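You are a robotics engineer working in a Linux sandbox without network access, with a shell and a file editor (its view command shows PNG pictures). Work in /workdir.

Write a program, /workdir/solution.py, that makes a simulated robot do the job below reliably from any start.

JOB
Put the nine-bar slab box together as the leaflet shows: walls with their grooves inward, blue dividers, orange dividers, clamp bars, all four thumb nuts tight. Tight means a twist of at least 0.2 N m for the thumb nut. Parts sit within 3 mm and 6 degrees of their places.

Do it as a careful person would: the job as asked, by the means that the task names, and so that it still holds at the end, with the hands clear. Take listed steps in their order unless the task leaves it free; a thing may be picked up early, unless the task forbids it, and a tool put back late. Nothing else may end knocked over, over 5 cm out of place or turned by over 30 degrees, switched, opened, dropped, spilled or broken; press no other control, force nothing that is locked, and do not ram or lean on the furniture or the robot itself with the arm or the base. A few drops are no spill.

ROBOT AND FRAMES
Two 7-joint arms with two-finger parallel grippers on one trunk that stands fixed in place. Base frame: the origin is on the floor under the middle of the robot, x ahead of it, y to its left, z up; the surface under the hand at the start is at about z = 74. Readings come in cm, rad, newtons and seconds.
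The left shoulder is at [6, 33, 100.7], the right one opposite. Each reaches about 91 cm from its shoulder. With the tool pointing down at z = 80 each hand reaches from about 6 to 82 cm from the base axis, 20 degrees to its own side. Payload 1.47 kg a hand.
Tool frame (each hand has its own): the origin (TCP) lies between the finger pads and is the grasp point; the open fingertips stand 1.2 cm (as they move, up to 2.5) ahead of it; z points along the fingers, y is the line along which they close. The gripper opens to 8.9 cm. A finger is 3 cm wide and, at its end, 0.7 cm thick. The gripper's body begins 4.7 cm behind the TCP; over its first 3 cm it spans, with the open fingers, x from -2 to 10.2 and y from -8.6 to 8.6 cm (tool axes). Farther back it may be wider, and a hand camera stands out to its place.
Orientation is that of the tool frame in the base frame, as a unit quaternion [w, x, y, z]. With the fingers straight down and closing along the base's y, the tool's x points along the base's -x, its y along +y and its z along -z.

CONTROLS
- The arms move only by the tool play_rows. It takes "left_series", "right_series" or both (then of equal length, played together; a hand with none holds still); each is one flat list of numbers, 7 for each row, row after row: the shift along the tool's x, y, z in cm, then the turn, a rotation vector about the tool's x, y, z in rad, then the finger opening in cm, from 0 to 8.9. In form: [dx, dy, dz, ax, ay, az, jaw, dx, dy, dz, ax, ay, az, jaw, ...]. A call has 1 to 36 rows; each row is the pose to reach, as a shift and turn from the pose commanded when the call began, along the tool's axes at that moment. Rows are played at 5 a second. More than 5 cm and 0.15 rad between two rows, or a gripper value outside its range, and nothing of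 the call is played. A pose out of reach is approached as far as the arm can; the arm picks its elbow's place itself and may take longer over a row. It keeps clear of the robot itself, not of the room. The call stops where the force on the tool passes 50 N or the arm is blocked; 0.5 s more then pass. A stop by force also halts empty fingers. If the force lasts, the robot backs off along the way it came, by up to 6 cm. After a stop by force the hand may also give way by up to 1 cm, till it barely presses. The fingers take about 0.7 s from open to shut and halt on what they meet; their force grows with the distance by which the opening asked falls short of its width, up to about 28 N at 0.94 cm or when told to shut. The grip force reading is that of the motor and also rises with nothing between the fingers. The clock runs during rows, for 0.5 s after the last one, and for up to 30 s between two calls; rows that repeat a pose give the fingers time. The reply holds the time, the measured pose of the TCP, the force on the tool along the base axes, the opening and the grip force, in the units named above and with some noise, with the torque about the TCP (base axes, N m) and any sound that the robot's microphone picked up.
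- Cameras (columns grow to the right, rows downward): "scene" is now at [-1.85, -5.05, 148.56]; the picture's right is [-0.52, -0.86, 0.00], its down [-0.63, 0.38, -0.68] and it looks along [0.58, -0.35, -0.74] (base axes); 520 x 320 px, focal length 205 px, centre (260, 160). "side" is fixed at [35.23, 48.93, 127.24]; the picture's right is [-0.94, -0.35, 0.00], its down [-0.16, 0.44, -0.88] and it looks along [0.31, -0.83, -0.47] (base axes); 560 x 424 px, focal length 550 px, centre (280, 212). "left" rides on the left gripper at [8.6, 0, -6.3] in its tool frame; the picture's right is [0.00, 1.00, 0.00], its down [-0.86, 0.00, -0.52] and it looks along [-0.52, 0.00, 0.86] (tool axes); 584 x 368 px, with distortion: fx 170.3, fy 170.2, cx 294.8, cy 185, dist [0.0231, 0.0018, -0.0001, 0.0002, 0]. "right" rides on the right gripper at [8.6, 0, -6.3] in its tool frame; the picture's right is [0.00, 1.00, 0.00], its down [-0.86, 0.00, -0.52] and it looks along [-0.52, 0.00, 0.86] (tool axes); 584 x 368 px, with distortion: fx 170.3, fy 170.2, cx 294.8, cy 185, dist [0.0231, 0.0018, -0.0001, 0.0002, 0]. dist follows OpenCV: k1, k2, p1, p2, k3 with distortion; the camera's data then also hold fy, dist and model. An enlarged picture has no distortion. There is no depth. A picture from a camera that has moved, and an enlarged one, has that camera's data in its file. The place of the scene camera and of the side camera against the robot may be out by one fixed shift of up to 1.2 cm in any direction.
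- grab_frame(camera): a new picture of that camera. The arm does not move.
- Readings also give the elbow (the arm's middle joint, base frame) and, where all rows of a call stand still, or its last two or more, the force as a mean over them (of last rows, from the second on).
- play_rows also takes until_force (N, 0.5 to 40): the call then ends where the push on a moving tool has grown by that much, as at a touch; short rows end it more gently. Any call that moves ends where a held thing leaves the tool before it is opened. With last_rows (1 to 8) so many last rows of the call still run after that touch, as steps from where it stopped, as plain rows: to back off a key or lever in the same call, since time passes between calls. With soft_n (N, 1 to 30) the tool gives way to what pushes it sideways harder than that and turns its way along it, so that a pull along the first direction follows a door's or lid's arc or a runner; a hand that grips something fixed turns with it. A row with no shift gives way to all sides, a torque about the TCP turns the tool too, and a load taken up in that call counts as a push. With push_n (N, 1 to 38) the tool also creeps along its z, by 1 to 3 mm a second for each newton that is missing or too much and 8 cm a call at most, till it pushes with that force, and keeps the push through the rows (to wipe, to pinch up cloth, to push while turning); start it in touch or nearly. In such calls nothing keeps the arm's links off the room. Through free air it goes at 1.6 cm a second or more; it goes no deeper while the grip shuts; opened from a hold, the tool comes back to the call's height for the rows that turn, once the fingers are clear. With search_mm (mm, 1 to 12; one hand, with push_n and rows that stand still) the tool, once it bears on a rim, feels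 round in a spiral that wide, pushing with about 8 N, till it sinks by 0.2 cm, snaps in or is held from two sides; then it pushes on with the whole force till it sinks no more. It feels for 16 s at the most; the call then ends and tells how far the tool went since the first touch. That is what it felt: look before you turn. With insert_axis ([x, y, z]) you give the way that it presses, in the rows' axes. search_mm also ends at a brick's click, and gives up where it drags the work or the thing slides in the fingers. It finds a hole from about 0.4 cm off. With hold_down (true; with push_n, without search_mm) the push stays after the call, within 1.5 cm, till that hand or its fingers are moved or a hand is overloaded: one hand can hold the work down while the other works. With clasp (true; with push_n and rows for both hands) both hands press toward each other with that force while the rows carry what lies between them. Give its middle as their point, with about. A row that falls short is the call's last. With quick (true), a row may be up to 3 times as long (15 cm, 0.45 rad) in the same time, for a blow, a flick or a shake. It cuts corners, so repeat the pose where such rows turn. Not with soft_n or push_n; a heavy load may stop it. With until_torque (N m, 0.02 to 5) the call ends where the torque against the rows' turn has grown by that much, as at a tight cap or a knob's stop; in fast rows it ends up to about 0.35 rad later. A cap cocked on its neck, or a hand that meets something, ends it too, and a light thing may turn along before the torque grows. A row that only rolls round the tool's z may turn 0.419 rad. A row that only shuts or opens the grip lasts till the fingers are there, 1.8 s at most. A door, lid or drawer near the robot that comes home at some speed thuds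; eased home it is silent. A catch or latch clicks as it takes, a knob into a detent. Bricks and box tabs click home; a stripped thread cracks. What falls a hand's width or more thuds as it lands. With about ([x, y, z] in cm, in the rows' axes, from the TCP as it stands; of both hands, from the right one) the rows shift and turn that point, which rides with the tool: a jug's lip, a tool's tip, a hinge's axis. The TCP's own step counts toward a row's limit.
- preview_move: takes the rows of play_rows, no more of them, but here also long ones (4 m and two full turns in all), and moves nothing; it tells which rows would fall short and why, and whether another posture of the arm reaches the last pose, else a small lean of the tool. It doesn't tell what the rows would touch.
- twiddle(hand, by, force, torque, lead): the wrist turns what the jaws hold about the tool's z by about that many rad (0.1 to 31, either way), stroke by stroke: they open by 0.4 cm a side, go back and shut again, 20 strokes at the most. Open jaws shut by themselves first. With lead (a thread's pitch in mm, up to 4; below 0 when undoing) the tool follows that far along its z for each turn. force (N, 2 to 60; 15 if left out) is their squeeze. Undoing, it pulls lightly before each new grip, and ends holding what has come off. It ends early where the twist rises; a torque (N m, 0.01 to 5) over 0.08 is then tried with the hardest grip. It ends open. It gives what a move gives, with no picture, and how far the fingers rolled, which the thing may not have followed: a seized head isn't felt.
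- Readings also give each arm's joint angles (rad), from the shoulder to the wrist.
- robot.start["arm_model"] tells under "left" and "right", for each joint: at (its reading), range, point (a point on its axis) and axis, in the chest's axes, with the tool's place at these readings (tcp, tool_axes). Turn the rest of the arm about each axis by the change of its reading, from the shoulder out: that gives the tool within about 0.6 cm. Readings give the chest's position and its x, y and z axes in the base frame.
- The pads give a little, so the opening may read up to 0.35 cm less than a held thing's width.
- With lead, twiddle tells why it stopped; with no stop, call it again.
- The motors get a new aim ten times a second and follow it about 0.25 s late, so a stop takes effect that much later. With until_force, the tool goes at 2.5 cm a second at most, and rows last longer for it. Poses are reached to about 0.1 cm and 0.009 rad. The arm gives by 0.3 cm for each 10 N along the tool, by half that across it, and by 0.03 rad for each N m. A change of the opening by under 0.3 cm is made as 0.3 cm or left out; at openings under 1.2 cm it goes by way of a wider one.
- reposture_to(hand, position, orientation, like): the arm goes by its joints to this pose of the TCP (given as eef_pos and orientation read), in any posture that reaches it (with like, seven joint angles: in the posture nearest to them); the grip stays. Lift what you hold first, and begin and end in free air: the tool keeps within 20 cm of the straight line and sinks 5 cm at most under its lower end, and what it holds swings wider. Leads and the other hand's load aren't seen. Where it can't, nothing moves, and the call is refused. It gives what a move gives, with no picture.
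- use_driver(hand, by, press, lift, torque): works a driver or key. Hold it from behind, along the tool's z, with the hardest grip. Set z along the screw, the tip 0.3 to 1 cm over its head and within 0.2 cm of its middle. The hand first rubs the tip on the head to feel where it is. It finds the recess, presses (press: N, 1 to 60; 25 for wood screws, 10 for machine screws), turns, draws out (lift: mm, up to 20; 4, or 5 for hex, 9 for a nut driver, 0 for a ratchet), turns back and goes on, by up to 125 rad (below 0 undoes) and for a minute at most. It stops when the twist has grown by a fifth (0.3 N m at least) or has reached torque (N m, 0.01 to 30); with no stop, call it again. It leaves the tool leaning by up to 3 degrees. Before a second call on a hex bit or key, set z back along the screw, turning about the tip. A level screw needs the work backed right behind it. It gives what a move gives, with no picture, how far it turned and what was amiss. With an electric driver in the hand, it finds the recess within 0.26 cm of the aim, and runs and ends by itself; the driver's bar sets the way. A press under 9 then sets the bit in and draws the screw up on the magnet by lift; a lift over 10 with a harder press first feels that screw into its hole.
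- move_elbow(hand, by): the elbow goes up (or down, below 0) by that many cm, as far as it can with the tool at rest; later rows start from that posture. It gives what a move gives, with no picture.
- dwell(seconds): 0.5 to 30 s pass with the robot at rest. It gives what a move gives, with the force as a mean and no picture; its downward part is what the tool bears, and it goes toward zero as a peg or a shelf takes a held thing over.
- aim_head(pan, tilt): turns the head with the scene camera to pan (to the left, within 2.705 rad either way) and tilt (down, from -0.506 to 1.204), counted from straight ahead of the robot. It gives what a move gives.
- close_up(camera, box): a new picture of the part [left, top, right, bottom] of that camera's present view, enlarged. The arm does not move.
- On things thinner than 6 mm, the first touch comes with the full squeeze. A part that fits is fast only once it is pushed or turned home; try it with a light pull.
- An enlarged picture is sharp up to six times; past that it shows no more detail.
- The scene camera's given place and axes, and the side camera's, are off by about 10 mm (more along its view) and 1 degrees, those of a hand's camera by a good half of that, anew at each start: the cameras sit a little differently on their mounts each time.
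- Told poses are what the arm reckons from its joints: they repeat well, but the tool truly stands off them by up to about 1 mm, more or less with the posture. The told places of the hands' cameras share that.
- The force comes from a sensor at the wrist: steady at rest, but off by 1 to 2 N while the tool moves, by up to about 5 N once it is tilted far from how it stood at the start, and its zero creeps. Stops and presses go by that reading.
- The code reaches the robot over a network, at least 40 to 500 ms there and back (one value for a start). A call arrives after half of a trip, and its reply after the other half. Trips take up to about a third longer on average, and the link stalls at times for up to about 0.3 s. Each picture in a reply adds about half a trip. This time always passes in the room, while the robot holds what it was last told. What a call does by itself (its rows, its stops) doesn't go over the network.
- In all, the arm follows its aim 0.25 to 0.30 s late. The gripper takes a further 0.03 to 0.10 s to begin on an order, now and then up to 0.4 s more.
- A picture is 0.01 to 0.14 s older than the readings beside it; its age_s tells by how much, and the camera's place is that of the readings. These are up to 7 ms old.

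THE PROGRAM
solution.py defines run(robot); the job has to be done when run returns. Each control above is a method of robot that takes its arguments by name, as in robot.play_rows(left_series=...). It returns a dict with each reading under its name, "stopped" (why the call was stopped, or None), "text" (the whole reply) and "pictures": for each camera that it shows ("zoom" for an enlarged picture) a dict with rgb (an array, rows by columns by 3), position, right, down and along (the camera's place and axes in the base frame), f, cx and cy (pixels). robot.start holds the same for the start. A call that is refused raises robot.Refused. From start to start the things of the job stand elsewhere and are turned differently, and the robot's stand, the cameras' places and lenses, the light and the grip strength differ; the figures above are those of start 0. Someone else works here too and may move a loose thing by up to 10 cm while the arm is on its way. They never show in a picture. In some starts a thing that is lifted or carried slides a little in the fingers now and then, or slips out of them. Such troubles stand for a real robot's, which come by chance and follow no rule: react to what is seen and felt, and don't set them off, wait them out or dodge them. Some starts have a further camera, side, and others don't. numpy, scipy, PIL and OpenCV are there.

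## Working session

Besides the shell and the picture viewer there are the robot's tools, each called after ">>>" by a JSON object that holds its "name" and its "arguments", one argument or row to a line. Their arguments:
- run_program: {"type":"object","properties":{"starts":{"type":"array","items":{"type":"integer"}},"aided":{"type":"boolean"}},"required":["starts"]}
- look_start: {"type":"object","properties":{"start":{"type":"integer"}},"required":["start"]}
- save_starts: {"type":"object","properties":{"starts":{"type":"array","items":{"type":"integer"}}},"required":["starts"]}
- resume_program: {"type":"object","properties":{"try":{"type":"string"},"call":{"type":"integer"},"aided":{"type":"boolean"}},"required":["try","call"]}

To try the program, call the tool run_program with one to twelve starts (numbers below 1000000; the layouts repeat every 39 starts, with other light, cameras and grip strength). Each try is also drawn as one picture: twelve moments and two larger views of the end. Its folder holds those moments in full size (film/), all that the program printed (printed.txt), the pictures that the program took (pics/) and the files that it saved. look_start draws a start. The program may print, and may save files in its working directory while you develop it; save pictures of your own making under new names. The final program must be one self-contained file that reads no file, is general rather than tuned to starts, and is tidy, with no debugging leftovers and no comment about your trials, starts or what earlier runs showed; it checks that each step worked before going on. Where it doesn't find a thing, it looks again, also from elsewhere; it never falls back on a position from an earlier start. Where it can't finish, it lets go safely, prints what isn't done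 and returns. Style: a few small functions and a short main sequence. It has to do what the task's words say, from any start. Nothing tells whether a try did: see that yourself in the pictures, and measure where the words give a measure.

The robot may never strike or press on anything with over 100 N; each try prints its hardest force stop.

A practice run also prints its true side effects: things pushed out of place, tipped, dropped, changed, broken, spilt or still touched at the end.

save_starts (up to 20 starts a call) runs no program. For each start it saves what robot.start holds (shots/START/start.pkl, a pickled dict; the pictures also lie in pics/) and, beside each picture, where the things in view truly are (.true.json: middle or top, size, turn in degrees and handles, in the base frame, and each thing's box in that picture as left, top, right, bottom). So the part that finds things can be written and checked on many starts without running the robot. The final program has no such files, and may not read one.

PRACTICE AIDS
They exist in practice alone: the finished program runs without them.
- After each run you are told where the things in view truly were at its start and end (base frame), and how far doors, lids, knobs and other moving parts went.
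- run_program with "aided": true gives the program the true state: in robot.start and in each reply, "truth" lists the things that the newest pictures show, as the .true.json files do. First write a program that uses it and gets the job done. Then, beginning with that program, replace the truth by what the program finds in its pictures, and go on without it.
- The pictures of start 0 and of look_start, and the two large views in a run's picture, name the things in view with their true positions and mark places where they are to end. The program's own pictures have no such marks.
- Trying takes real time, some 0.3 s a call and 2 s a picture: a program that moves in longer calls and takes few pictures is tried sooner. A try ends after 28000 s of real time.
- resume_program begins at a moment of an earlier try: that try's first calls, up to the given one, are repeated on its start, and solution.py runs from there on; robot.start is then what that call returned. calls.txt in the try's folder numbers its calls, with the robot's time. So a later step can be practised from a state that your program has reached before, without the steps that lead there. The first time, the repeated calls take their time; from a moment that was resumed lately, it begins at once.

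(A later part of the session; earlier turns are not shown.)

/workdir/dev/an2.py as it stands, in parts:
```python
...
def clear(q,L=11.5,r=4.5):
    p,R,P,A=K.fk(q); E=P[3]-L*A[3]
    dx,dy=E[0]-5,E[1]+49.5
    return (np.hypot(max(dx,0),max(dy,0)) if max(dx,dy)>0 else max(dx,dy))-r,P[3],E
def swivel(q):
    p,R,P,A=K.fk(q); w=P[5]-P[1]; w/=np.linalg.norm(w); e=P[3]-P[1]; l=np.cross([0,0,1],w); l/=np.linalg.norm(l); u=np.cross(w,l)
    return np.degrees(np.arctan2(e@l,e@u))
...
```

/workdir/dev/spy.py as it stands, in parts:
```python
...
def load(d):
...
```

>>> {"name": "run_program", "arguments": {
  "starts": [39,40,64,60],
  "aided": true
}}

```text
start 39: the program ran to its end; ended at 1173 s after 782 calls; force stops 0; side effects: none; picture: runs/018_start39/film.png
truly, at the start (base frame, cm): slab box base middle [71.4, -28.4, 78.1], turned -90.0 degrees; long wall middle [68.9, -11.7, 77.1], turned 0.0 degrees; long wall middle [68.9, -45.1, 77.1], turned -180.0 degrees; short wall middle [68.9, -7.4, 77.1], turned 0.0 degrees; short wall middle [68.9, -49.4, 77.1], turned -180.0 degrees; blue divider middle [68.9, -3.4, 77.1], turned 0.0 degrees; blue divider middle [68.9, -53.4, 77.1], turned -180.0 degrees; orange divider middle [68.9, 0.1, 77.1], turned 0.0 degrees; orange divider middle [68.9, -56.9, 77.1], turned -180.0 degrees; clamp bar middle [55.3, -26.1, 74.5], turned 71.0 degrees; clamp bar middle [39.1, -16.6, 74.5], turned 91.0 degrees; thumb nut middle [46.1, -37.8, 74.6], turned 155.0 degrees; thumb nut middle [86.6, 3.0, 74.6], turned -80.0 degrees; thumb nut middle [54.2, -61.1, 74.6], turned 164.0 degrees; thumb nut middle [54.6, -55.1, 74.6], turned -68.0 degrees; green soap strip middle [54.9, 9.8, 74.7], turned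 0.0 degrees
truly, at the end (base frame, cm): slab box base middle [71.4, -28.3, 78.1], turned -90.0 degrees; long wall middle [79.2, -28.2, 77.7], turned -90.0 degrees; long wall middle [63.6, -28.2, 77.7], turned 90.0 degrees; short wall middle [71.5, -18.3, 77.7], turned 0.0 degrees; short wall middle [71.5, -38.1, 77.7], turned 180.0 degrees; blue divider middle [73.9, -28.2, 77.7], turned 90.0 degrees; blue divider middle [69.1, -28.2, 77.7], turned -90.0 degrees; orange divider middle [71.5, -31.4, 77.7], turned 0.0 degrees; orange divider middle [71.4, -25.1, 77.7], turned -180.0 degrees; clamp bar middle [80.0, -28.2, 80.7], turned 90.0 degrees; clamp bar middle [63.0, -28.2, 80.7], turned 90.0 degrees; thumb nut middle [79.9, -17.7, 81.8], turned 162.0 degrees; thumb nut middle [62.9, -38.9, 81.8], turned -146.0 degrees; thumb nut middle [79.9, -38.9, 81.8], turned -175.0 degrees; thumb nut middle [62.9, -17.7, 81.8], turned -39.0 degrees; green soap strip middle [54.9, 40.3, 74.7], turned -1.0 degrees

start 40: the program ran to its end; ended at 1413 s after 831 calls; force stops 0; side effects: none; picture: runs/018_start40/film.png
truly, at the start (base frame, cm): slab box base middle [71.1, -29.8, 78.1], turned -95.0 degrees; long wall middle [68.9, -11.7, 77.1], turned 0.0 degrees; long wall middle [68.9, -45.1, 77.1], turned -180.0 degrees; short wall middle [68.9, -7.4, 77.1], turned 0.0 degrees; short wall middle [68.9, -49.4, 77.1], turned -180.0 degrees; blue divider middle [68.9, -3.4, 77.1], turned 0.0 degrees; blue divider middle [68.9, -53.4, 77.1], turned -180.0 degrees; orange divider middle [68.9, 0.1, 77.1], turned 0.0 degrees; orange divider middle [68.9, -56.9, 77.1], turned -180.0 degrees; clamp bar middle [52.0, -12.2, 74.5],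 turned -113.0 degrees; clamp bar middle [48.6, -42.7, 74.5], turned -51.0 degrees; thumb nut middle [80.4, 3.2, 74.6], turned -48.0 degrees; thumb nut middle [49.0, 3.7, 74.6], turned 157.0 degrees; thumb nut middle [56.2, -63.5, 74.6], turned 54.0 degrees; green soap strip middle [54.9, 9.8, 74.7], turned 0.0 degrees; red soap strip middle [54.9, 14.2, 74.7], turned -1.0 degrees
truly, at the end (base frame, cm): slab box base middle [63.7, -29.7, 78.1], turned -95.0 degrees; long wall middle [71.5, -30.4, 77.7], turned -95.0 degrees; long wall middle [55.9, -29.0, 77.7], turned 85.0 degrees; short wall middle [64.7, -19.8, 77.7], turned -5.0 degrees; short wall middle [62.8, -39.5, 77.7], turned 175.0 degrees; blue divider middle [66.2, -29.9, 77.7], turned 85.0 degrees; blue divider middle [61.4, -29.5, 77.7], turned -95.0 degrees; orange divider middle [63.5, -32.8, 77.7], turned -5.0 degrees; orange divider middle [64.1, -26.5, 77.7], turned 175.0 degrees; clamp bar middle [72.3, -30.4, 80.7], turned -96.0 degrees; clamp bar middle [55.4, -28.8, 80.7], turned 85.0 degrees; thumb nut middle [54.3, -39.4, 81.8], turned -123.0 degrees; thumb nut middle [56.3, -18.3, 81.8], turned 107.0 degrees; thumb nut middle [73.2, -19.9, 81.8], turned 79.0 degrees; green soap strip middle [54.9, 40.3, 74.7], turned -1.0 degrees; yellow soap strip middle [54.9, 35.9, 74.7], turned 0.0 degrees

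start 64: the program ran to its end; ended at 596 s after 440 calls; force stops 0; side effects: sm bar1 is still touched; picture: runs/018_start64/film.png
truly, at the start (base frame, cm): slab box base middle [75.9, -34.9, 78.1], turned -94.0 degrees; long wall middle [73.9, -16.7, 77.1], turned 0.0 degrees; long wall middle [73.9, -50.1, 77.1], turned -180.0 degrees; short wall middle [73.9, -12.4, 77.1], turned 0.0 degrees; short wall middle [73.9, -54.4, 77.1], turned -180.0 degrees; blue divider middle [73.9, -8.4, 77.1], turned 0.0 degrees; blue divider middle [73.9, -58.4, 77.1], turned -180.0 degrees; orange divider middle [73.9, -4.9, 77.1], turned 0.0 degrees; orange divider middle [73.9, -61.9, 77.1], turned -180.0 degrees; clamp bar middle [61.7, -36.2, 74.5], turned -86.0 degrees; clamp bar middle [56.6, -38.3, 74.5], turned -93.0 degrees; thumb nut middle [59.0, -12.3, 74.6], turned -64.0 degrees; thumb nut middle [50.6, -11.4, 74.6], turned 87.0 degrees; thumb nut middle [47.5, -28.0, 74.6], turned 126.0 degrees; thumb nut middle [51.9, -39.2, 74.6], turned 92.0 degrees; green soap strip middle [59.9, 35.3, 74.7], turned -1.0 degrees
truly, at the end (base frame, cm): slab box base middle [64.8, -34.7, 78.1], turned -94.0 degrees; long wall middle [57.0, -34.2, 77.7], turned 86.0 degrees; long wall middle [72.6, -35.2, 77.7], turned -94.0 degrees; short wall middle [65.4, -24.8, 77.7], turned -4.0 degrees; short wall middle [64.2, -44.6, 77.7], turned 176.0 degrees; blue divider middle [62.4, -34.6, 77.7], turned 87.0 degrees; blue divider middle [67.2, -34.9, 77.7], turned -93.0 degrees; orange divider middle [64.9, -31.6, 77.7], turned -4.0 degrees; orange divider middle [64.6, -37.9, 77.7], turned 176.0 degrees; clamp bar middle [73.2, -35.2,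 80.7], turned 86.0 degrees; clamp bar middle [36.7, -45.6, 74.8], turned -67.0 degrees; thumb nut middle [59.0, -12.3, 74.6], turned -64.0 degrees; thumb nut middle [50.6, -11.4, 74.6], turned 87.0 degrees; thumb nut middle [47.5, -28.0, 74.6], turned 126.0 degrees; thumb nut middle [37.2, -28.0, 74.6], turned 101.0 degrees; green soap strip middle [59.9, 35.3, 74.7], turned -1.0 degrees
ols/robot_link.py", line 54, in _answer
Refused: it found no way there; nothing moved

start 60: the program ran to its end; ended at 1064 s after 757 calls; force stops 0; side effects: none; picture: runs/018_start60/film.png
truly, at the start (base frame, cm): slab box base middle [70.4, -29.0, 78.1], turned -86.0 degrees; long wall middle [68.9, -11.7, 77.1], turned 0.0 degrees; long wall middle [68.9, -45.1, 77.1], turned -180.0 degrees; short wall middle [68.9, -7.4, 77.1], turned 0.0 degrees; short wall middle [68.9, -49.4, 77.1], turned -180.0 degrees; blue divider middle [68.9, -3.4, 77.1], turned 0.0 degrees; blue divider middle [68.9, -53.4, 77.1], turned -180.0 degrees; orange divider middle [68.9, 0.1, 77.1], turned 0.0 degrees; orange divider middle [68.9, -56.9, 77.1], turned -180.0 degrees; clamp bar middle [55.8, -14.2, 74.5], turned 90.0 degrees; clamp bar middle [51.5, -33.6, 74.5], turned -91.0 degrees; thumb nut middle [46.6, -45.0, 74.6], turned 153.0 degrees; thumb nut middle [47.7, -7.8, 74.6], turned -105.0 degrees; thumb nut middle [37.2, -19.1, 74.6], turned -169.0 degrees; thumb nut middle [86.9, -63.4, 74.6], turned -143.0 degrees; green soap strip middle [54.9, 9.8, 74.7], turned 0.0 degrees
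truly, at the end (base frame, cm): slab box base middle [56.3, -33.1, 78.1], turned -60.0 degrees; long wall middle [63.1, -29.2, 77.7], turned -60.0 degrees; long wall middle [49.5, -37.0, 77.7], turned 120.0 degrees; short wall middle [51.3, -24.5, 77.7], turned 30.0 degrees; short wall middle [61.3, -41.6, 77.7], turned -150.0 degrees; blue divider middle [58.3, -31.8, 77.7], turned -60.0 degrees; blue divider middle [54.2, -34.2, 77.7], turned 120.0 degrees; orange divider middle [57.8, -35.7, 77.7], turned 30.0 degrees; orange divider middle [54.7, -30.3, 77.7], turned -150.0 degrees; clamp bar middle [63.6, -28.7, 80.7], turned 120.0 degrees; clamp bar middle [49.0, -37.2, 80.7], turned 120.0 degrees; thumb nut middle [101.8, -10.7, 74.6], turned 13.0 degrees; thumb nut middle [58.3, -19.7, 82.4], turned -140.0 degrees; thumb nut middle [37.2, -19.1, 74.6], turned -169.0 degrees; thumb nut middle [86.9, -63.4, 74.6], turned -143.0 degrees; blue soap strip middle [68.4, 10.3, 74.7], turned 1.0 degrees

    raise Stuck(f"no {kind.name} could be brought to its place")
sol.Stuck: no thumb nut could be brought to its place
```

```bash
cd /workdir/runs && W=150 ../dev/lg 018_start60 | awk '/#start_nut/{f=1} f' | grep -v -E "repos|grab_|dwell" | head -36; echo; W=150 ../dev/lg 018_start64 | grep -B12 -m1 REFUSED | grep -v -E "grab_|dwell"; echo;  W=150 ../dev/lg 018_start40 | tail -12 | grep -v -E "grab_|dwell"
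```

```text
#start_nut [72.58 -17.96 83.84 19.12 0 180]
467 play_ p=[72.55,-17.98,86.02] a=19.2,-0.2,-0.1 F=[-0.1,0.3,-0.2] T=[-0.04,-0.01,-0.01] g=2.53
468 play_ p=[72.35,-17.91,84.35] a=18.6,0.5,-0.2 F=[-3.2,1.1,6.2] T=[0.03,0.11,0.0] g=2.53 the right tool went since the first touch: [-0.2, 0.09, -0.
469 play_ p=[72.32,-17.94,84.24] a=-147.1,0.1,0.2 F=[-7.3,0.4,8.1] T=[0.0,0.1,0.01] g=2.53
470 play_ p=[72.32,-17.93,84.24] a=-147.4,0.2,0.3 F=[-1.0,1.6,2.5] T=[0.11,-0.01,0.01] g=2.53
 #start_nut -> False
471 play_ p=[72.27,-18.35,88.49] a=-147.6,0.8,-0.0 F=[-2.4,-2.1,-10.1] T=[-0.06,-0.01,-0.02] g=2.53
473 play_ p=[60.41,-25.39,93.01] a=19.3,0.1,0.1 F=[0.1,0.4,-0.3] T=[-0.05,0.02,-0.02] g=1.41 heard: thud
474 play_ p=[60.41,-25.39,92.99] a=19.3,0.0,0.1 F=[0.3,0.4,-0.2] T=[-0.05,0.05,-0.01] g=1.41
 #attempt -> False
#attempt thumb nut@[47.6 -7.8 74.6 179.9] [10.6 -8.5 7.2 0 0 0]
 #fit thumb nut n=1 v=2 q=0.12 at [46.58 -7.85 74.6 179.72] moved [1.04 0.05 0 -0.18 0 0] true [37.2, -19.1, 74.6] -169.0 0 err [9.38 11.25 0]
 #find thumb nut n=1 True at [58.35 9.37 74.6 179.1] 0.8s
 #attempt -> False
#attempt thumb nut@[46.6 -45. 74.6 0.2] [10.6 -8.5 7.2 0 0 0]
 #fit thumb nut n=1 v=2 q=0.71 at [46.6 -44.95 74.6 0.59] moved [-0.05 0.01 0 0.39 0 0] true [46.6, -45.0, 74.6] 153.0 0 err [0 0.05 0]
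#grasp thumb nut@[46.6 -45. 74.6 0.6] right [46.6 -44.95 76.65 -14.41 0 180]
512 play_ p=[46.64,-44.89,89.51] a=-14.3,-0.2,-0.0 F=[-0.1,0.1,0.2] T=[-0.01,0.0,-0.02] g=4.0
513 play_ p=[46.57,-44.86,79.57] a=-14.4,-0.3,-0.0 F=[0.1,0.2,0.0] T=[-0.02,0.01,-0.02] g=4.0
514 play_ p=[46.7,-44.98,77.13] a=-14.4,0.1,0.2 F=[0.0,-0.2,0.1] T=[0.03,0.02,-0.02] g=4.0 stopped in row 6 (right hand): the force on the tool change
 #lower -> 0.48 [46.6 -44.95 76.65 -14.41 0 180] 2.95
#grasp raised Dropped()
515 play_ p=[46.6,-44.95,77.14] a=-14.4,0.1,0.2 F=[-0.6,-0.8,0.4] T=[0.06,0.01,0.01] g=5.41
516 play_ p=[46.6,-44.9,89.52] a=-14.4,0.1,0.2 F=[-0.2,-0.1,0.0] T=[0.02,-0.02,-0.03] g=5.41
 #attempt -> False
#attempt thumb nut@[46.6 -45. 74.6 0.6] [10.6 -8.5 7.2 0 0 0]
 #fit thumb nut n=1 v=2 q=0.69 at [46.57 -44.9 74.6 0.47] moved [-0.03 0.05 0 -0.11 0 0] true [46.6, -45.0, 74.6] 153.0 0 err [-0.03 0.1 0]
#grasp thumb nut@[46.6 -44.9 74.6 0.5] right [46.57 -44.9 76.65 -14.53 0 180]
524 play_ p=[46.57,-44.84,89.49] a=-14.6,-0.1,-0.1 F=[-0.2,-0.2,-0.1] T=[0.04,-0.03,-0.02] g=4.0
525 play_ p=[46.56,-44.85,79.61] a=-14.6,-0.2,-0.1 F=[0.0,-0.2,0.0] T=[0.03,0.0,-0.02] g=4.0
526 play_ p=[46.62,-44.96,77.05] a=-14.7,0.2,0.3 F=[-0.5,-0.5,1.5] T=[0.13,-0.06,0.0] g=4.0 stopped in row 6 (right hand): the force on the tool chang
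 #lower -> 0.40 [46.57 -44.9 76.65 -14.53 0 180] 2.95
#grasp raised Dropped()
527 play_ p=[46.52,-44.97,77.07] a=-14.7,0.2,0.1 F=[-2.4,-2.9,1.3] T=[0.18,-0.13,0.06] g=5.38
528 play_ p=[46.6,-44.88,89.5] a=-14.7,0.1,-0.2 F=[-0.3,-0.1,-0.3] T=[0.02,-0.04,-0.02] g=5.41
 #attempt -> False

 #fit clamp bar n=1 v=2 q=0.90 at [36.93 -45.89 74.5 112.46] moved [0.1 0.02 0 0.22 0 0] true [37.0, -46.0, 74.5] -68.0 0 err [-0.07 0.11 0]
#grasp clamp bar@[36.9 -45.9 74.5 112.5] right [36.93 -45.89 76.65 -67.54 0 -180]
434 repos p=[37.0,-45.9,89.56] a=-67.6,-0.2,0.0 F=[0.6,-0.4,-0.3] T=[0.05,0.06,-0.01] g=3.56
435 play_ p=[36.98,-45.88,89.52] a=-67.6,-0.0,0.0 F=[0.1,-0.2,-0.1] T=[0.02,0.01,0.0] g=3.53
436 play_ p=[36.92,-45.86,79.4] a=-67.6,-0.2,0.0 F=[0.2,-0.5,0.2] T=[0.08,0.0,0.0] g=3.53
437 play_ p=[36.93,-45.9,76.69] a=-67.6,0.2,-0.0 F=[0.2,-0.4,-0.4] T=[0.05,0.01,0.0] g=3.53
 #lower -> 0.04 [36.93 -45.89 76.65 -67.54 0 -180] 2.75
438 play_ p=[36.91,-45.91,76.67] a=-67.6,-0.0,0.0 F=[-1.0,0.0,2.4] T=[0.13,0.01,0.05] g=2.2
 #grasp -> [-0.01 0 2.17 -180 0 180]
439 play_ p=[36.55,-45.53,76.98] a=-67.2,0.3,-1.0 F=[0.1,-0.2,-1.4] T=[0.04,0.01,0.01] g=2.2 the right forearm leant on something, up to 38 N | stoppe
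REFUSED reposture_to it found no way there; nothing moved {'hand': 'right', 'position': [48.026763990871444, -41.45587479711101, 84.98999996746738], '

#grasp clamp bar@[55.1 -28.9 80.7 84.6] right [55.12 -28.89 82.85 84.58 0 180]
823 repos p=[55.13,-28.91,89.52] a=84.7,-0.1,-0.1 F=[-1.3,-0.5,-1.0] T=[0.09,-0.19,0.0] g=3.93
824 play_ p=[55.12,-28.92,89.51] a=84.7,-0.1,-0.1 F=[-1.3,-0.6,-1.3] T=[0.1,-0.2,0.0] g=3.57
825 play_ p=[55.21,-28.86,85.6] a=84.7,-0.1,-0.1 F=[-1.0,-0.9,-0.4] T=[0.16,-0.16,0.0] g=3.57
826 play_ p=[55.13,-28.96,82.81] a=84.7,-0.1,-0.1 F=[-0.9,-0.8,-0.7] T=[0.12,-0.14,0.0] g=3.57
 #lower -> -0.04 [55.12 -28.89 82.85 84.58 0 180] 2.75
827 play_ p=[55.17,-28.92,82.84] a=84.7,-0.1,-0.2 F=[3.1,-1.5,-0.8] T=[0.05,-0.4,0.0] g=2.19
 #grasp -> [0.03 0 2.14 0 0 -180]
828 play_ p=[55.39,-28.87,82.82] a=84.8,-0.3,0.1 F=[6.2,-1.1,-0.9] T=[0.12,-0.16,-0.04] g=2.19 stopped in row 3 (right hand): the force on the tool ch
829 play_ p=[55.38,-28.86,82.81] a=84.7,-0.3,-0.0 F=[-0.7,-1.0,-0.8] T=[0.16,-0.11,0.0] g=3.51
830 play_ p=[55.25,-28.82,89.54] a=84.8,-0.2,-0.1 F=[-0.9,-0.7,-0.6] T=[0.12,-0.15,0.0] g=3.57
831 repos p=[43.97,-39.54,106.04] a=-0.2,0.1,0.1 F=[-0.9,-0.6,-0.6] T=[0.1,-0.16,0.0] g=3.57
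```

```bash
cd /workdir/dev && cat an2.py && python - <<'EOF'
import spy,numpy as np
L=spy.load('018_start64')
for i in range(431,440):
    r=L[i][2]
    if 'right_elbow' in r: print(i,L[i][0][:5],r['right_elbow'],r['right_joint angles'])
print(L[439][2]['stopped'])
for s in (39,40,60):
    L=spy.load(f'018_start{s}')
    for i,(n,kw,r) in enumerate(L):
        if 'search_mm' in kw: print(s,i,r.get('the right tool went since the first touch'),r['right_eef_pos'][2],r['right_ft_force'],(r['stopped'] or '')[30:130],'| pull',L[i+2][2]['right_eef_pos'][2],L[i+2][2]['right_ft_force'][2])
EOF
W=110 ./lg 018_start40 | awk '/#add thumb/{f=1} f' | grep -E "#(add|find|set_aside|start_nut ->|sits ->|attempt ->)|raised|heard|leant" | cut -c1-70 | tr '\n' ';'
```

```text
import sys; sys.path.insert(0,'/workdir/dev')
import pickle, numpy as np
from kin import Kin
from base1 import tool
np.set_printoptions(precision=2,suppress=True,linewidth=200)
K=Kin(pickle.load(open('/workdir/shots/4/start.pkl','rb')),'right')
def clear(q,L=11.5,r=4.5):
    p,R,P,A=K.fk(q); E=P[3]-L*A[3]
    dx,dy=E[0]-5,E[1]+49.5
    return (np.hypot(max(dx,0),max(dy,0)) if max(dx,dy)>0 else max(dx,dy))-r,P[3],E
def swivel(q):
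    p,R,P,A=K.fk(q); w=P[5]-P[1]; w/=np.linalg.norm(w); e=P[3]-P[1]; l=np.cross([0,0,1],w); l/=np.linalg.norm(l); u=np.cross(w,l)
    return np.degrees(np.arctan2(e@l,e@u))
if __name__=='__main__':
  for tag,h,T,q,e,st,t,txt in pickle.load(open('/workdir/runs/009_start4/rec.pkl','rb')):
    if h=='right' and clear(np.array(q))[0]<2.5: print(t,'leant' in txt,*clear(np.array(q)))
  rng=np.random.default_rng(0)
  for h in (-1.2,-0.8,0.8,1.1,1.3):
    c=np.array([58,-33,90,0.]); T=tool(*c)
    q=np.array([h,0.25/np.cos(h),-h,1.9,0,1,0]); q,ok=K.ik(T[:3,3],T[:3,:3],q); q0=q.copy()
    print('== h',h,q,ok,swivel(q))
    for g in ((68,-10,88,0),(69,0,80,0),(69,-57,80,0),(72,-28,85,90),(50,-45,88,0),(50,-60,88,0),(45,-45,88,90),(45,-45,88,-90),(38,-50,88,0),(38,-50,77,0),(36,-15,88,0),(36,-33,100,0)):
        q=q0.copy(); g=np.array(g,float); g[3]=np.radians(g[3]); m=99
        for x in np.linspace(c,g,15):
            T=tool(*x); q,ok=K.ik(T[:3,3],T[:3,:3],q); m=min(m,clear(q)[0])
        print(g,q,ok,'sw %.0f minclear %.1f'%(swivel(q),m),clear(q)[1])
431 repos [-5.91, -16.69, 122.51] [2.323, 0.901, -2.653, 2.838, 0.323, 1.045, 0.557]
432 dwell [-5.9, -16.59, 122.49] [2.321, 0.901, -2.653, 2.838, 0.323, 1.045, 0.555]
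434 repos [6.71, -19.7, 127.31] [1.831, 0.559, -2.258, 2.592, 0.511, 0.993, 0.374]
435 play_ [6.6, -19.69, 127.3] [1.834, 0.56, -2.26, 2.594, 0.511, 0.991, 0.374]
436 play_ [10.79, -28.11, 129.7] [1.593, 0.225, -1.923, 2.712, 0.415, 0.548, 0.482]
437 play_ [10.1, -37.5, 129.81] [1.271, -0.082, -1.705, 2.733, -0.209, 0.405, 0.935]
438 play_ [10.1, -37.5, 129.81] [1.274, -0.082, -1.712, 2.733, -0.208, 0.403, 0.935]
439 play_ [8.71, -39.4, 129.61] [1.107, -0.157, -1.562, 2.73, -0.407, 0.454, 1.089]
stopped in row 2 (right hand): the arm was blocked (forearm on something outside); the commanded pose is now the measured one
39 450 [-0.03, -0.01, 0.0] 84.43 [0.3, -0.3, 0.5]  it sank and bears again, or is held from two sides; the commanded pose is now the measured one | pull 84.38 -5.1
39 526 [-0.39, -0.12, -0.02] 84.47 [-7.3, -2.2, 4.5]  it sank and bears again, or is held from two sides; the commanded pose is now the measured one | pull 84.4 -2.0
39 613 [-0.08, -0.01, -0.01] 84.48 [-1.2, -0.3, 1.2]  it sank and bears again, or is held from two sides; the commanded pose is now the measured one | pull 84.43 -5.9
39 712 [-0.19, 0.01, -0.45] 84.27 [-0.3, -1.0, 0.9]  it sank and bears again, or is held from two sides; the commanded pose is now the measured one | pull 84.22 -7.2
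40 432 [-0.07, 0.03, -0.36] 84.4 [-0.2, -0.3, 0.2]  it sank and bears again, or is held from two sides; the commanded pose is now the measured one | pull 84.33 -4.7
40 528 [-0.24, 0.13, -0.43] 84.38 [-0.6, -1.3, 0.7]  it sank and bears again, or is held from two sides; the commanded pose is now the measured one | pull 84.31 -6.3
40 622 [0.01, -0.01, -0.03] 84.33 [-1.0, -0.1, 0.1]  it sank and bears again, or is held from two sides; the commanded pose is now the measured one | pull 84.28 -6.1
40 761 [-0.33, 0.01, -0.43] 84.28 [-0.8, -0.5, 0.1]  it sank and bears again, or is held from two sides; the commanded pose is now the measured one | pull 84.22 -7.3
60 468 [-0.2, 0.09, -0.1] 84.35 [-3.2, 1.1, 6.2]  | pull 84.24 2.5
#add thumb nut [10.6 -8.5 7.2 0 0 0]; #start_nut -> True; #sits -> True; #attempt -> True;#add thumb nut [10.6 8.5 7.2 0 0 0]; #attempt -> False; #start_nut -> True; #sits -> True; #attempt -> True;#add thumb nut [-10.6 -8.5 7.2 0 0 0];#set_aside thumb nut@[72. -64.1 74.6 0.1] right [71.95 -64.11 76.67 -2; #attempt -> False; #start_nut -> True; #sits -> True; #attempt -> True;#add thumb nut [-10.6 8.5 7.2 0 0 0];#set_aside thumb nut@[80.4 3.2 74.6 0.3] right [80.15 3.07 76.87 30.27;#grasp raised Dropped();#set_aside raised Dropped(); #attempt -> False; #find thumb nut n=1 True at [78.83 -4.53 74.6 0.93] 0.9s; #attempt -> False;#set_aside thumb nut@[78.8 -4.6 74.6 0.7] right [78.6 -4.64 76.74 15.6; #attempt -> False; #start_nut -> True; #sits -> True; #attempt -> True;
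```

View /workdir/runs/018_start40/film.png

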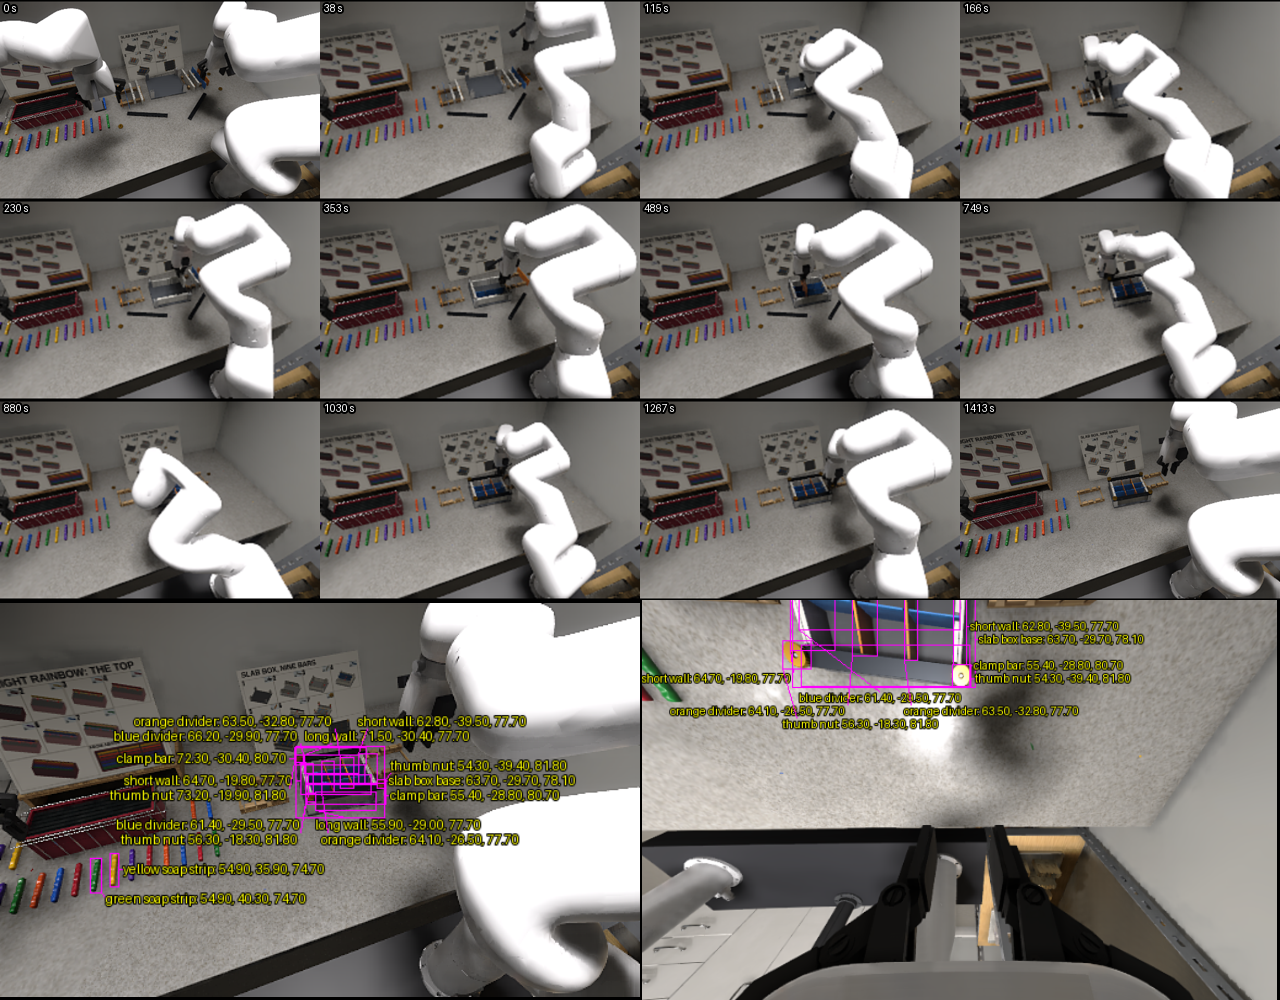

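```bash
cd /workdir/dev && W=130 ./lg 018_start39 | tail -6 | head -4; cat > an4.py <<'EOF'
import spy,numpy as np,sys,collections
from an2 import clear,swivel
rows=[]
for d in sys.argv[1:]:
    L=spy.load(d); prev=None
    for i,(n,kw,r) in enumerate(L):
        if 'right_elbow' not in r: continue
        q=np.array(r['right_joint angles'])
        if 'right_series' in kw:
            a=np.reshape(kw['right_series'],(-1,7)); p=r['right_eef_pos']
            if abs(a[-1,:6]).max()>0: rows.append((np.hypot(p[0]-6,p[1]+33),p[1],p[2],len(a),np.linalg.norm(a[-1,:3]),a[-1,5],swivel(prev),swivel(q)-swivel(prev),clear(q)[0],*q[[0,2,3]]))
        prev=q
R=np.array(rows); R=R[np.argsort(R[:,0].round(),kind='stable')]
print('radius y z rows len roll swivel drift clear j1 j3 j4'); print(R[(R[:,0]<42)&(R[:,4]>1)][:26].round(1))
F=R[R[:,0]>=42]; print(F[np.argsort(F[:,8])[:5]].round(1)); print(F[np.argsort(-abs(F[:,7]))[:5]].round(1))
EOF
python an4.py 018_start{39,40,64}
```

```text
778 play_ p=[55.99,-28.18,82.87] a=90.1,-0.0,-0.2 F=[-1.0,-0.1,1.4] T=[0.19,-0.07,0.06] g=2.21
 #grasp -> [0.01 0 2.17 0 0 180]
779 play_ p=[62.99,-28.22,82.82] a=90.0,-0.0,0.6 F=[-10.7,-0.8,4.0] T=[-0.02,0.34,0.08] g=2.21
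780 play_ p=[62.99,-28.21,82.83] a=90.2,0.0,0.6 F=[-0.4,0.1,-0.5] T=[-0.01,-0.05,-0.02] g=3.63
radius y z rows len roll swivel drift clear j1 j3 j4
[[ 31.4 -28.   78.6   6.   10.8   0.   27.6 -15.2   8.3   2.3  -2.    2.8]
 [ 31.4 -28.   76.6   5.    2.    0.   12.4  -5.8   7.2   2.1  -1.9   2.8]
 [ 31.4 -28.   89.5   7.   12.8   0.    6.6  22.1  13.3   2.5  -2.3   2.7]
 [ 33.5 -45.9  79.4   6.   10.1  -0.   27.3 -15.1   6.5   1.6  -1.9   2.7]
 [ 33.  -45.5  77.    7.   12.8  -0.   -4.6  -4.3  -4.6   1.1  -1.6   2.7]
 [ 33.6 -46.   78.6   6.   10.9   0.   27.2 -17.1   5.2   1.5  -1.9   2.7]
 [ 33.5 -46.   76.6   5.    2.    0.   10.  -12.5  -1.7   1.4  -1.8   2.7]
 [ 33.6 -46.   89.5   7.   12.9   0.   -2.9  30.5  16.3   1.8  -2.3   2.6]
 [ 33.5 -45.9  76.7   6.    2.8  -0.   12.2 -16.8  -2.9   1.3  -1.7   2.7]
 [ 36.5 -46.   78.6   6.   10.8   0.   26.8 -16.9   5.4   1.1  -1.4   2.6]
 [ 36.4 -46.   76.7   5.    2.    0.   10.    2.9   7.7   0.9  -1.2   2.6]
 [ 36.4 -45.9  89.5   7.   12.8   0.   13.   12.5  14.2   1.7  -2.1   2.5]
 [ 36.4 -46.1  79.4   6.   10.1  -0.   26.8 -16.7   5.3   1.2  -1.5   2.6]
 [ 36.4 -46.   76.6   6.    2.8  -0.   10.2   3.    7.9   0.9  -1.1   2.6]
 [ 36.4 -46.   89.5   7.   12.9  -0.   13.1  12.6  14.2   1.7  -2.1   2.5]
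 [ 37.  -16.6  79.4   6.   10.1   0.   26.3 -15.9  12.1   2.   -1.5   2.6]
 [ 37.  -16.6  76.6   6.    2.8   0.   10.3   3.5  15.8   1.7  -1.1   2.6]
 [ 37.  -16.6  89.5   7.   12.8   0.   13.8  10.9  11.8   2.5  -2.1   2.5]
 [ 39.  -24.  104.    6.   20.5  -0.5  19.7  16.   15.1  -0.9   0.9   2.1]
 [ 39.  -24.  104.    5.   17.4  -0.5  27.4   7.2  14.6  -0.9   0.9   2.1]
 [ 39.1 -24.  104.    7.   26.6  -0.5  18.5  12.8  13.2  -0.9   0.9   2.1]
 [ 40.4 -37.8  79.6   5.    9.9   0.   25.5  -5.6  13.1   1.2  -1.3   2.5]
 [ 40.4 -37.8  76.6   6.    3.    0.   20.    1.6  15.5   1.   -1.1   2.4]
 [ 40.4 -37.9  89.4   7.   12.9   0.   21.5   1.7  12.    1.7  -1.9   2.4]
 [ 42.  -46.   79.3   6.   10.1   0.   25.2  -1.8  13.7   0.9  -1.2   2.4]
 [ 42.  -45.9  76.6   6.    2.8   0.   23.4   1.1  15.4   0.8  -1.1   2.4]]
[[ 55.8 -61.1  89.4   7.   12.9   0.   24.4  -2.3  10.    0.2  -0.8   1.8]
 [ 48.7 -39.5  84.5  13.    0.1  -4.9  55.  -43.3  10.3   0.6  -0.8   2.1]
 [ 60.5 -64.   89.6   7.   12.8  -0.   23.1  -1.1  10.5   0.1  -0.8   1.7]
 [ 58.8 -63.4  89.5   7.   12.9   0.   23.5  -1.5  10.5   0.   -0.7   1.6]
 [ 50.6 -34.3  89.5   5.    9.6  -0.   16.6  -5.4  10.6   0.7  -0.8   2. ]]
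[[ 48.7 -39.5  84.5  13.    0.1  -4.9  55.  -43.3  10.3   0.6  -0.8   2.1]
 [ 50.3 -38.9  84.6  13.    0.1  -4.9  54.6 -42.5  11.5   0.5  -0.7   2.1]
 [ 48.9 -39.6  83.8  12.    0.1  -4.7  54.5 -42.   10.9   0.6  -0.7   2.1]
 [ 48.8 -39.6  83.7  12.    0.1   4.7  12.5  41.8  27.8   1.1  -1.4   2.1]
 [ 48.8 -39.6  83.7  12.    0.1   4.7  12.5  41.7  27.8   1.1  -1.4   2.1]]
```

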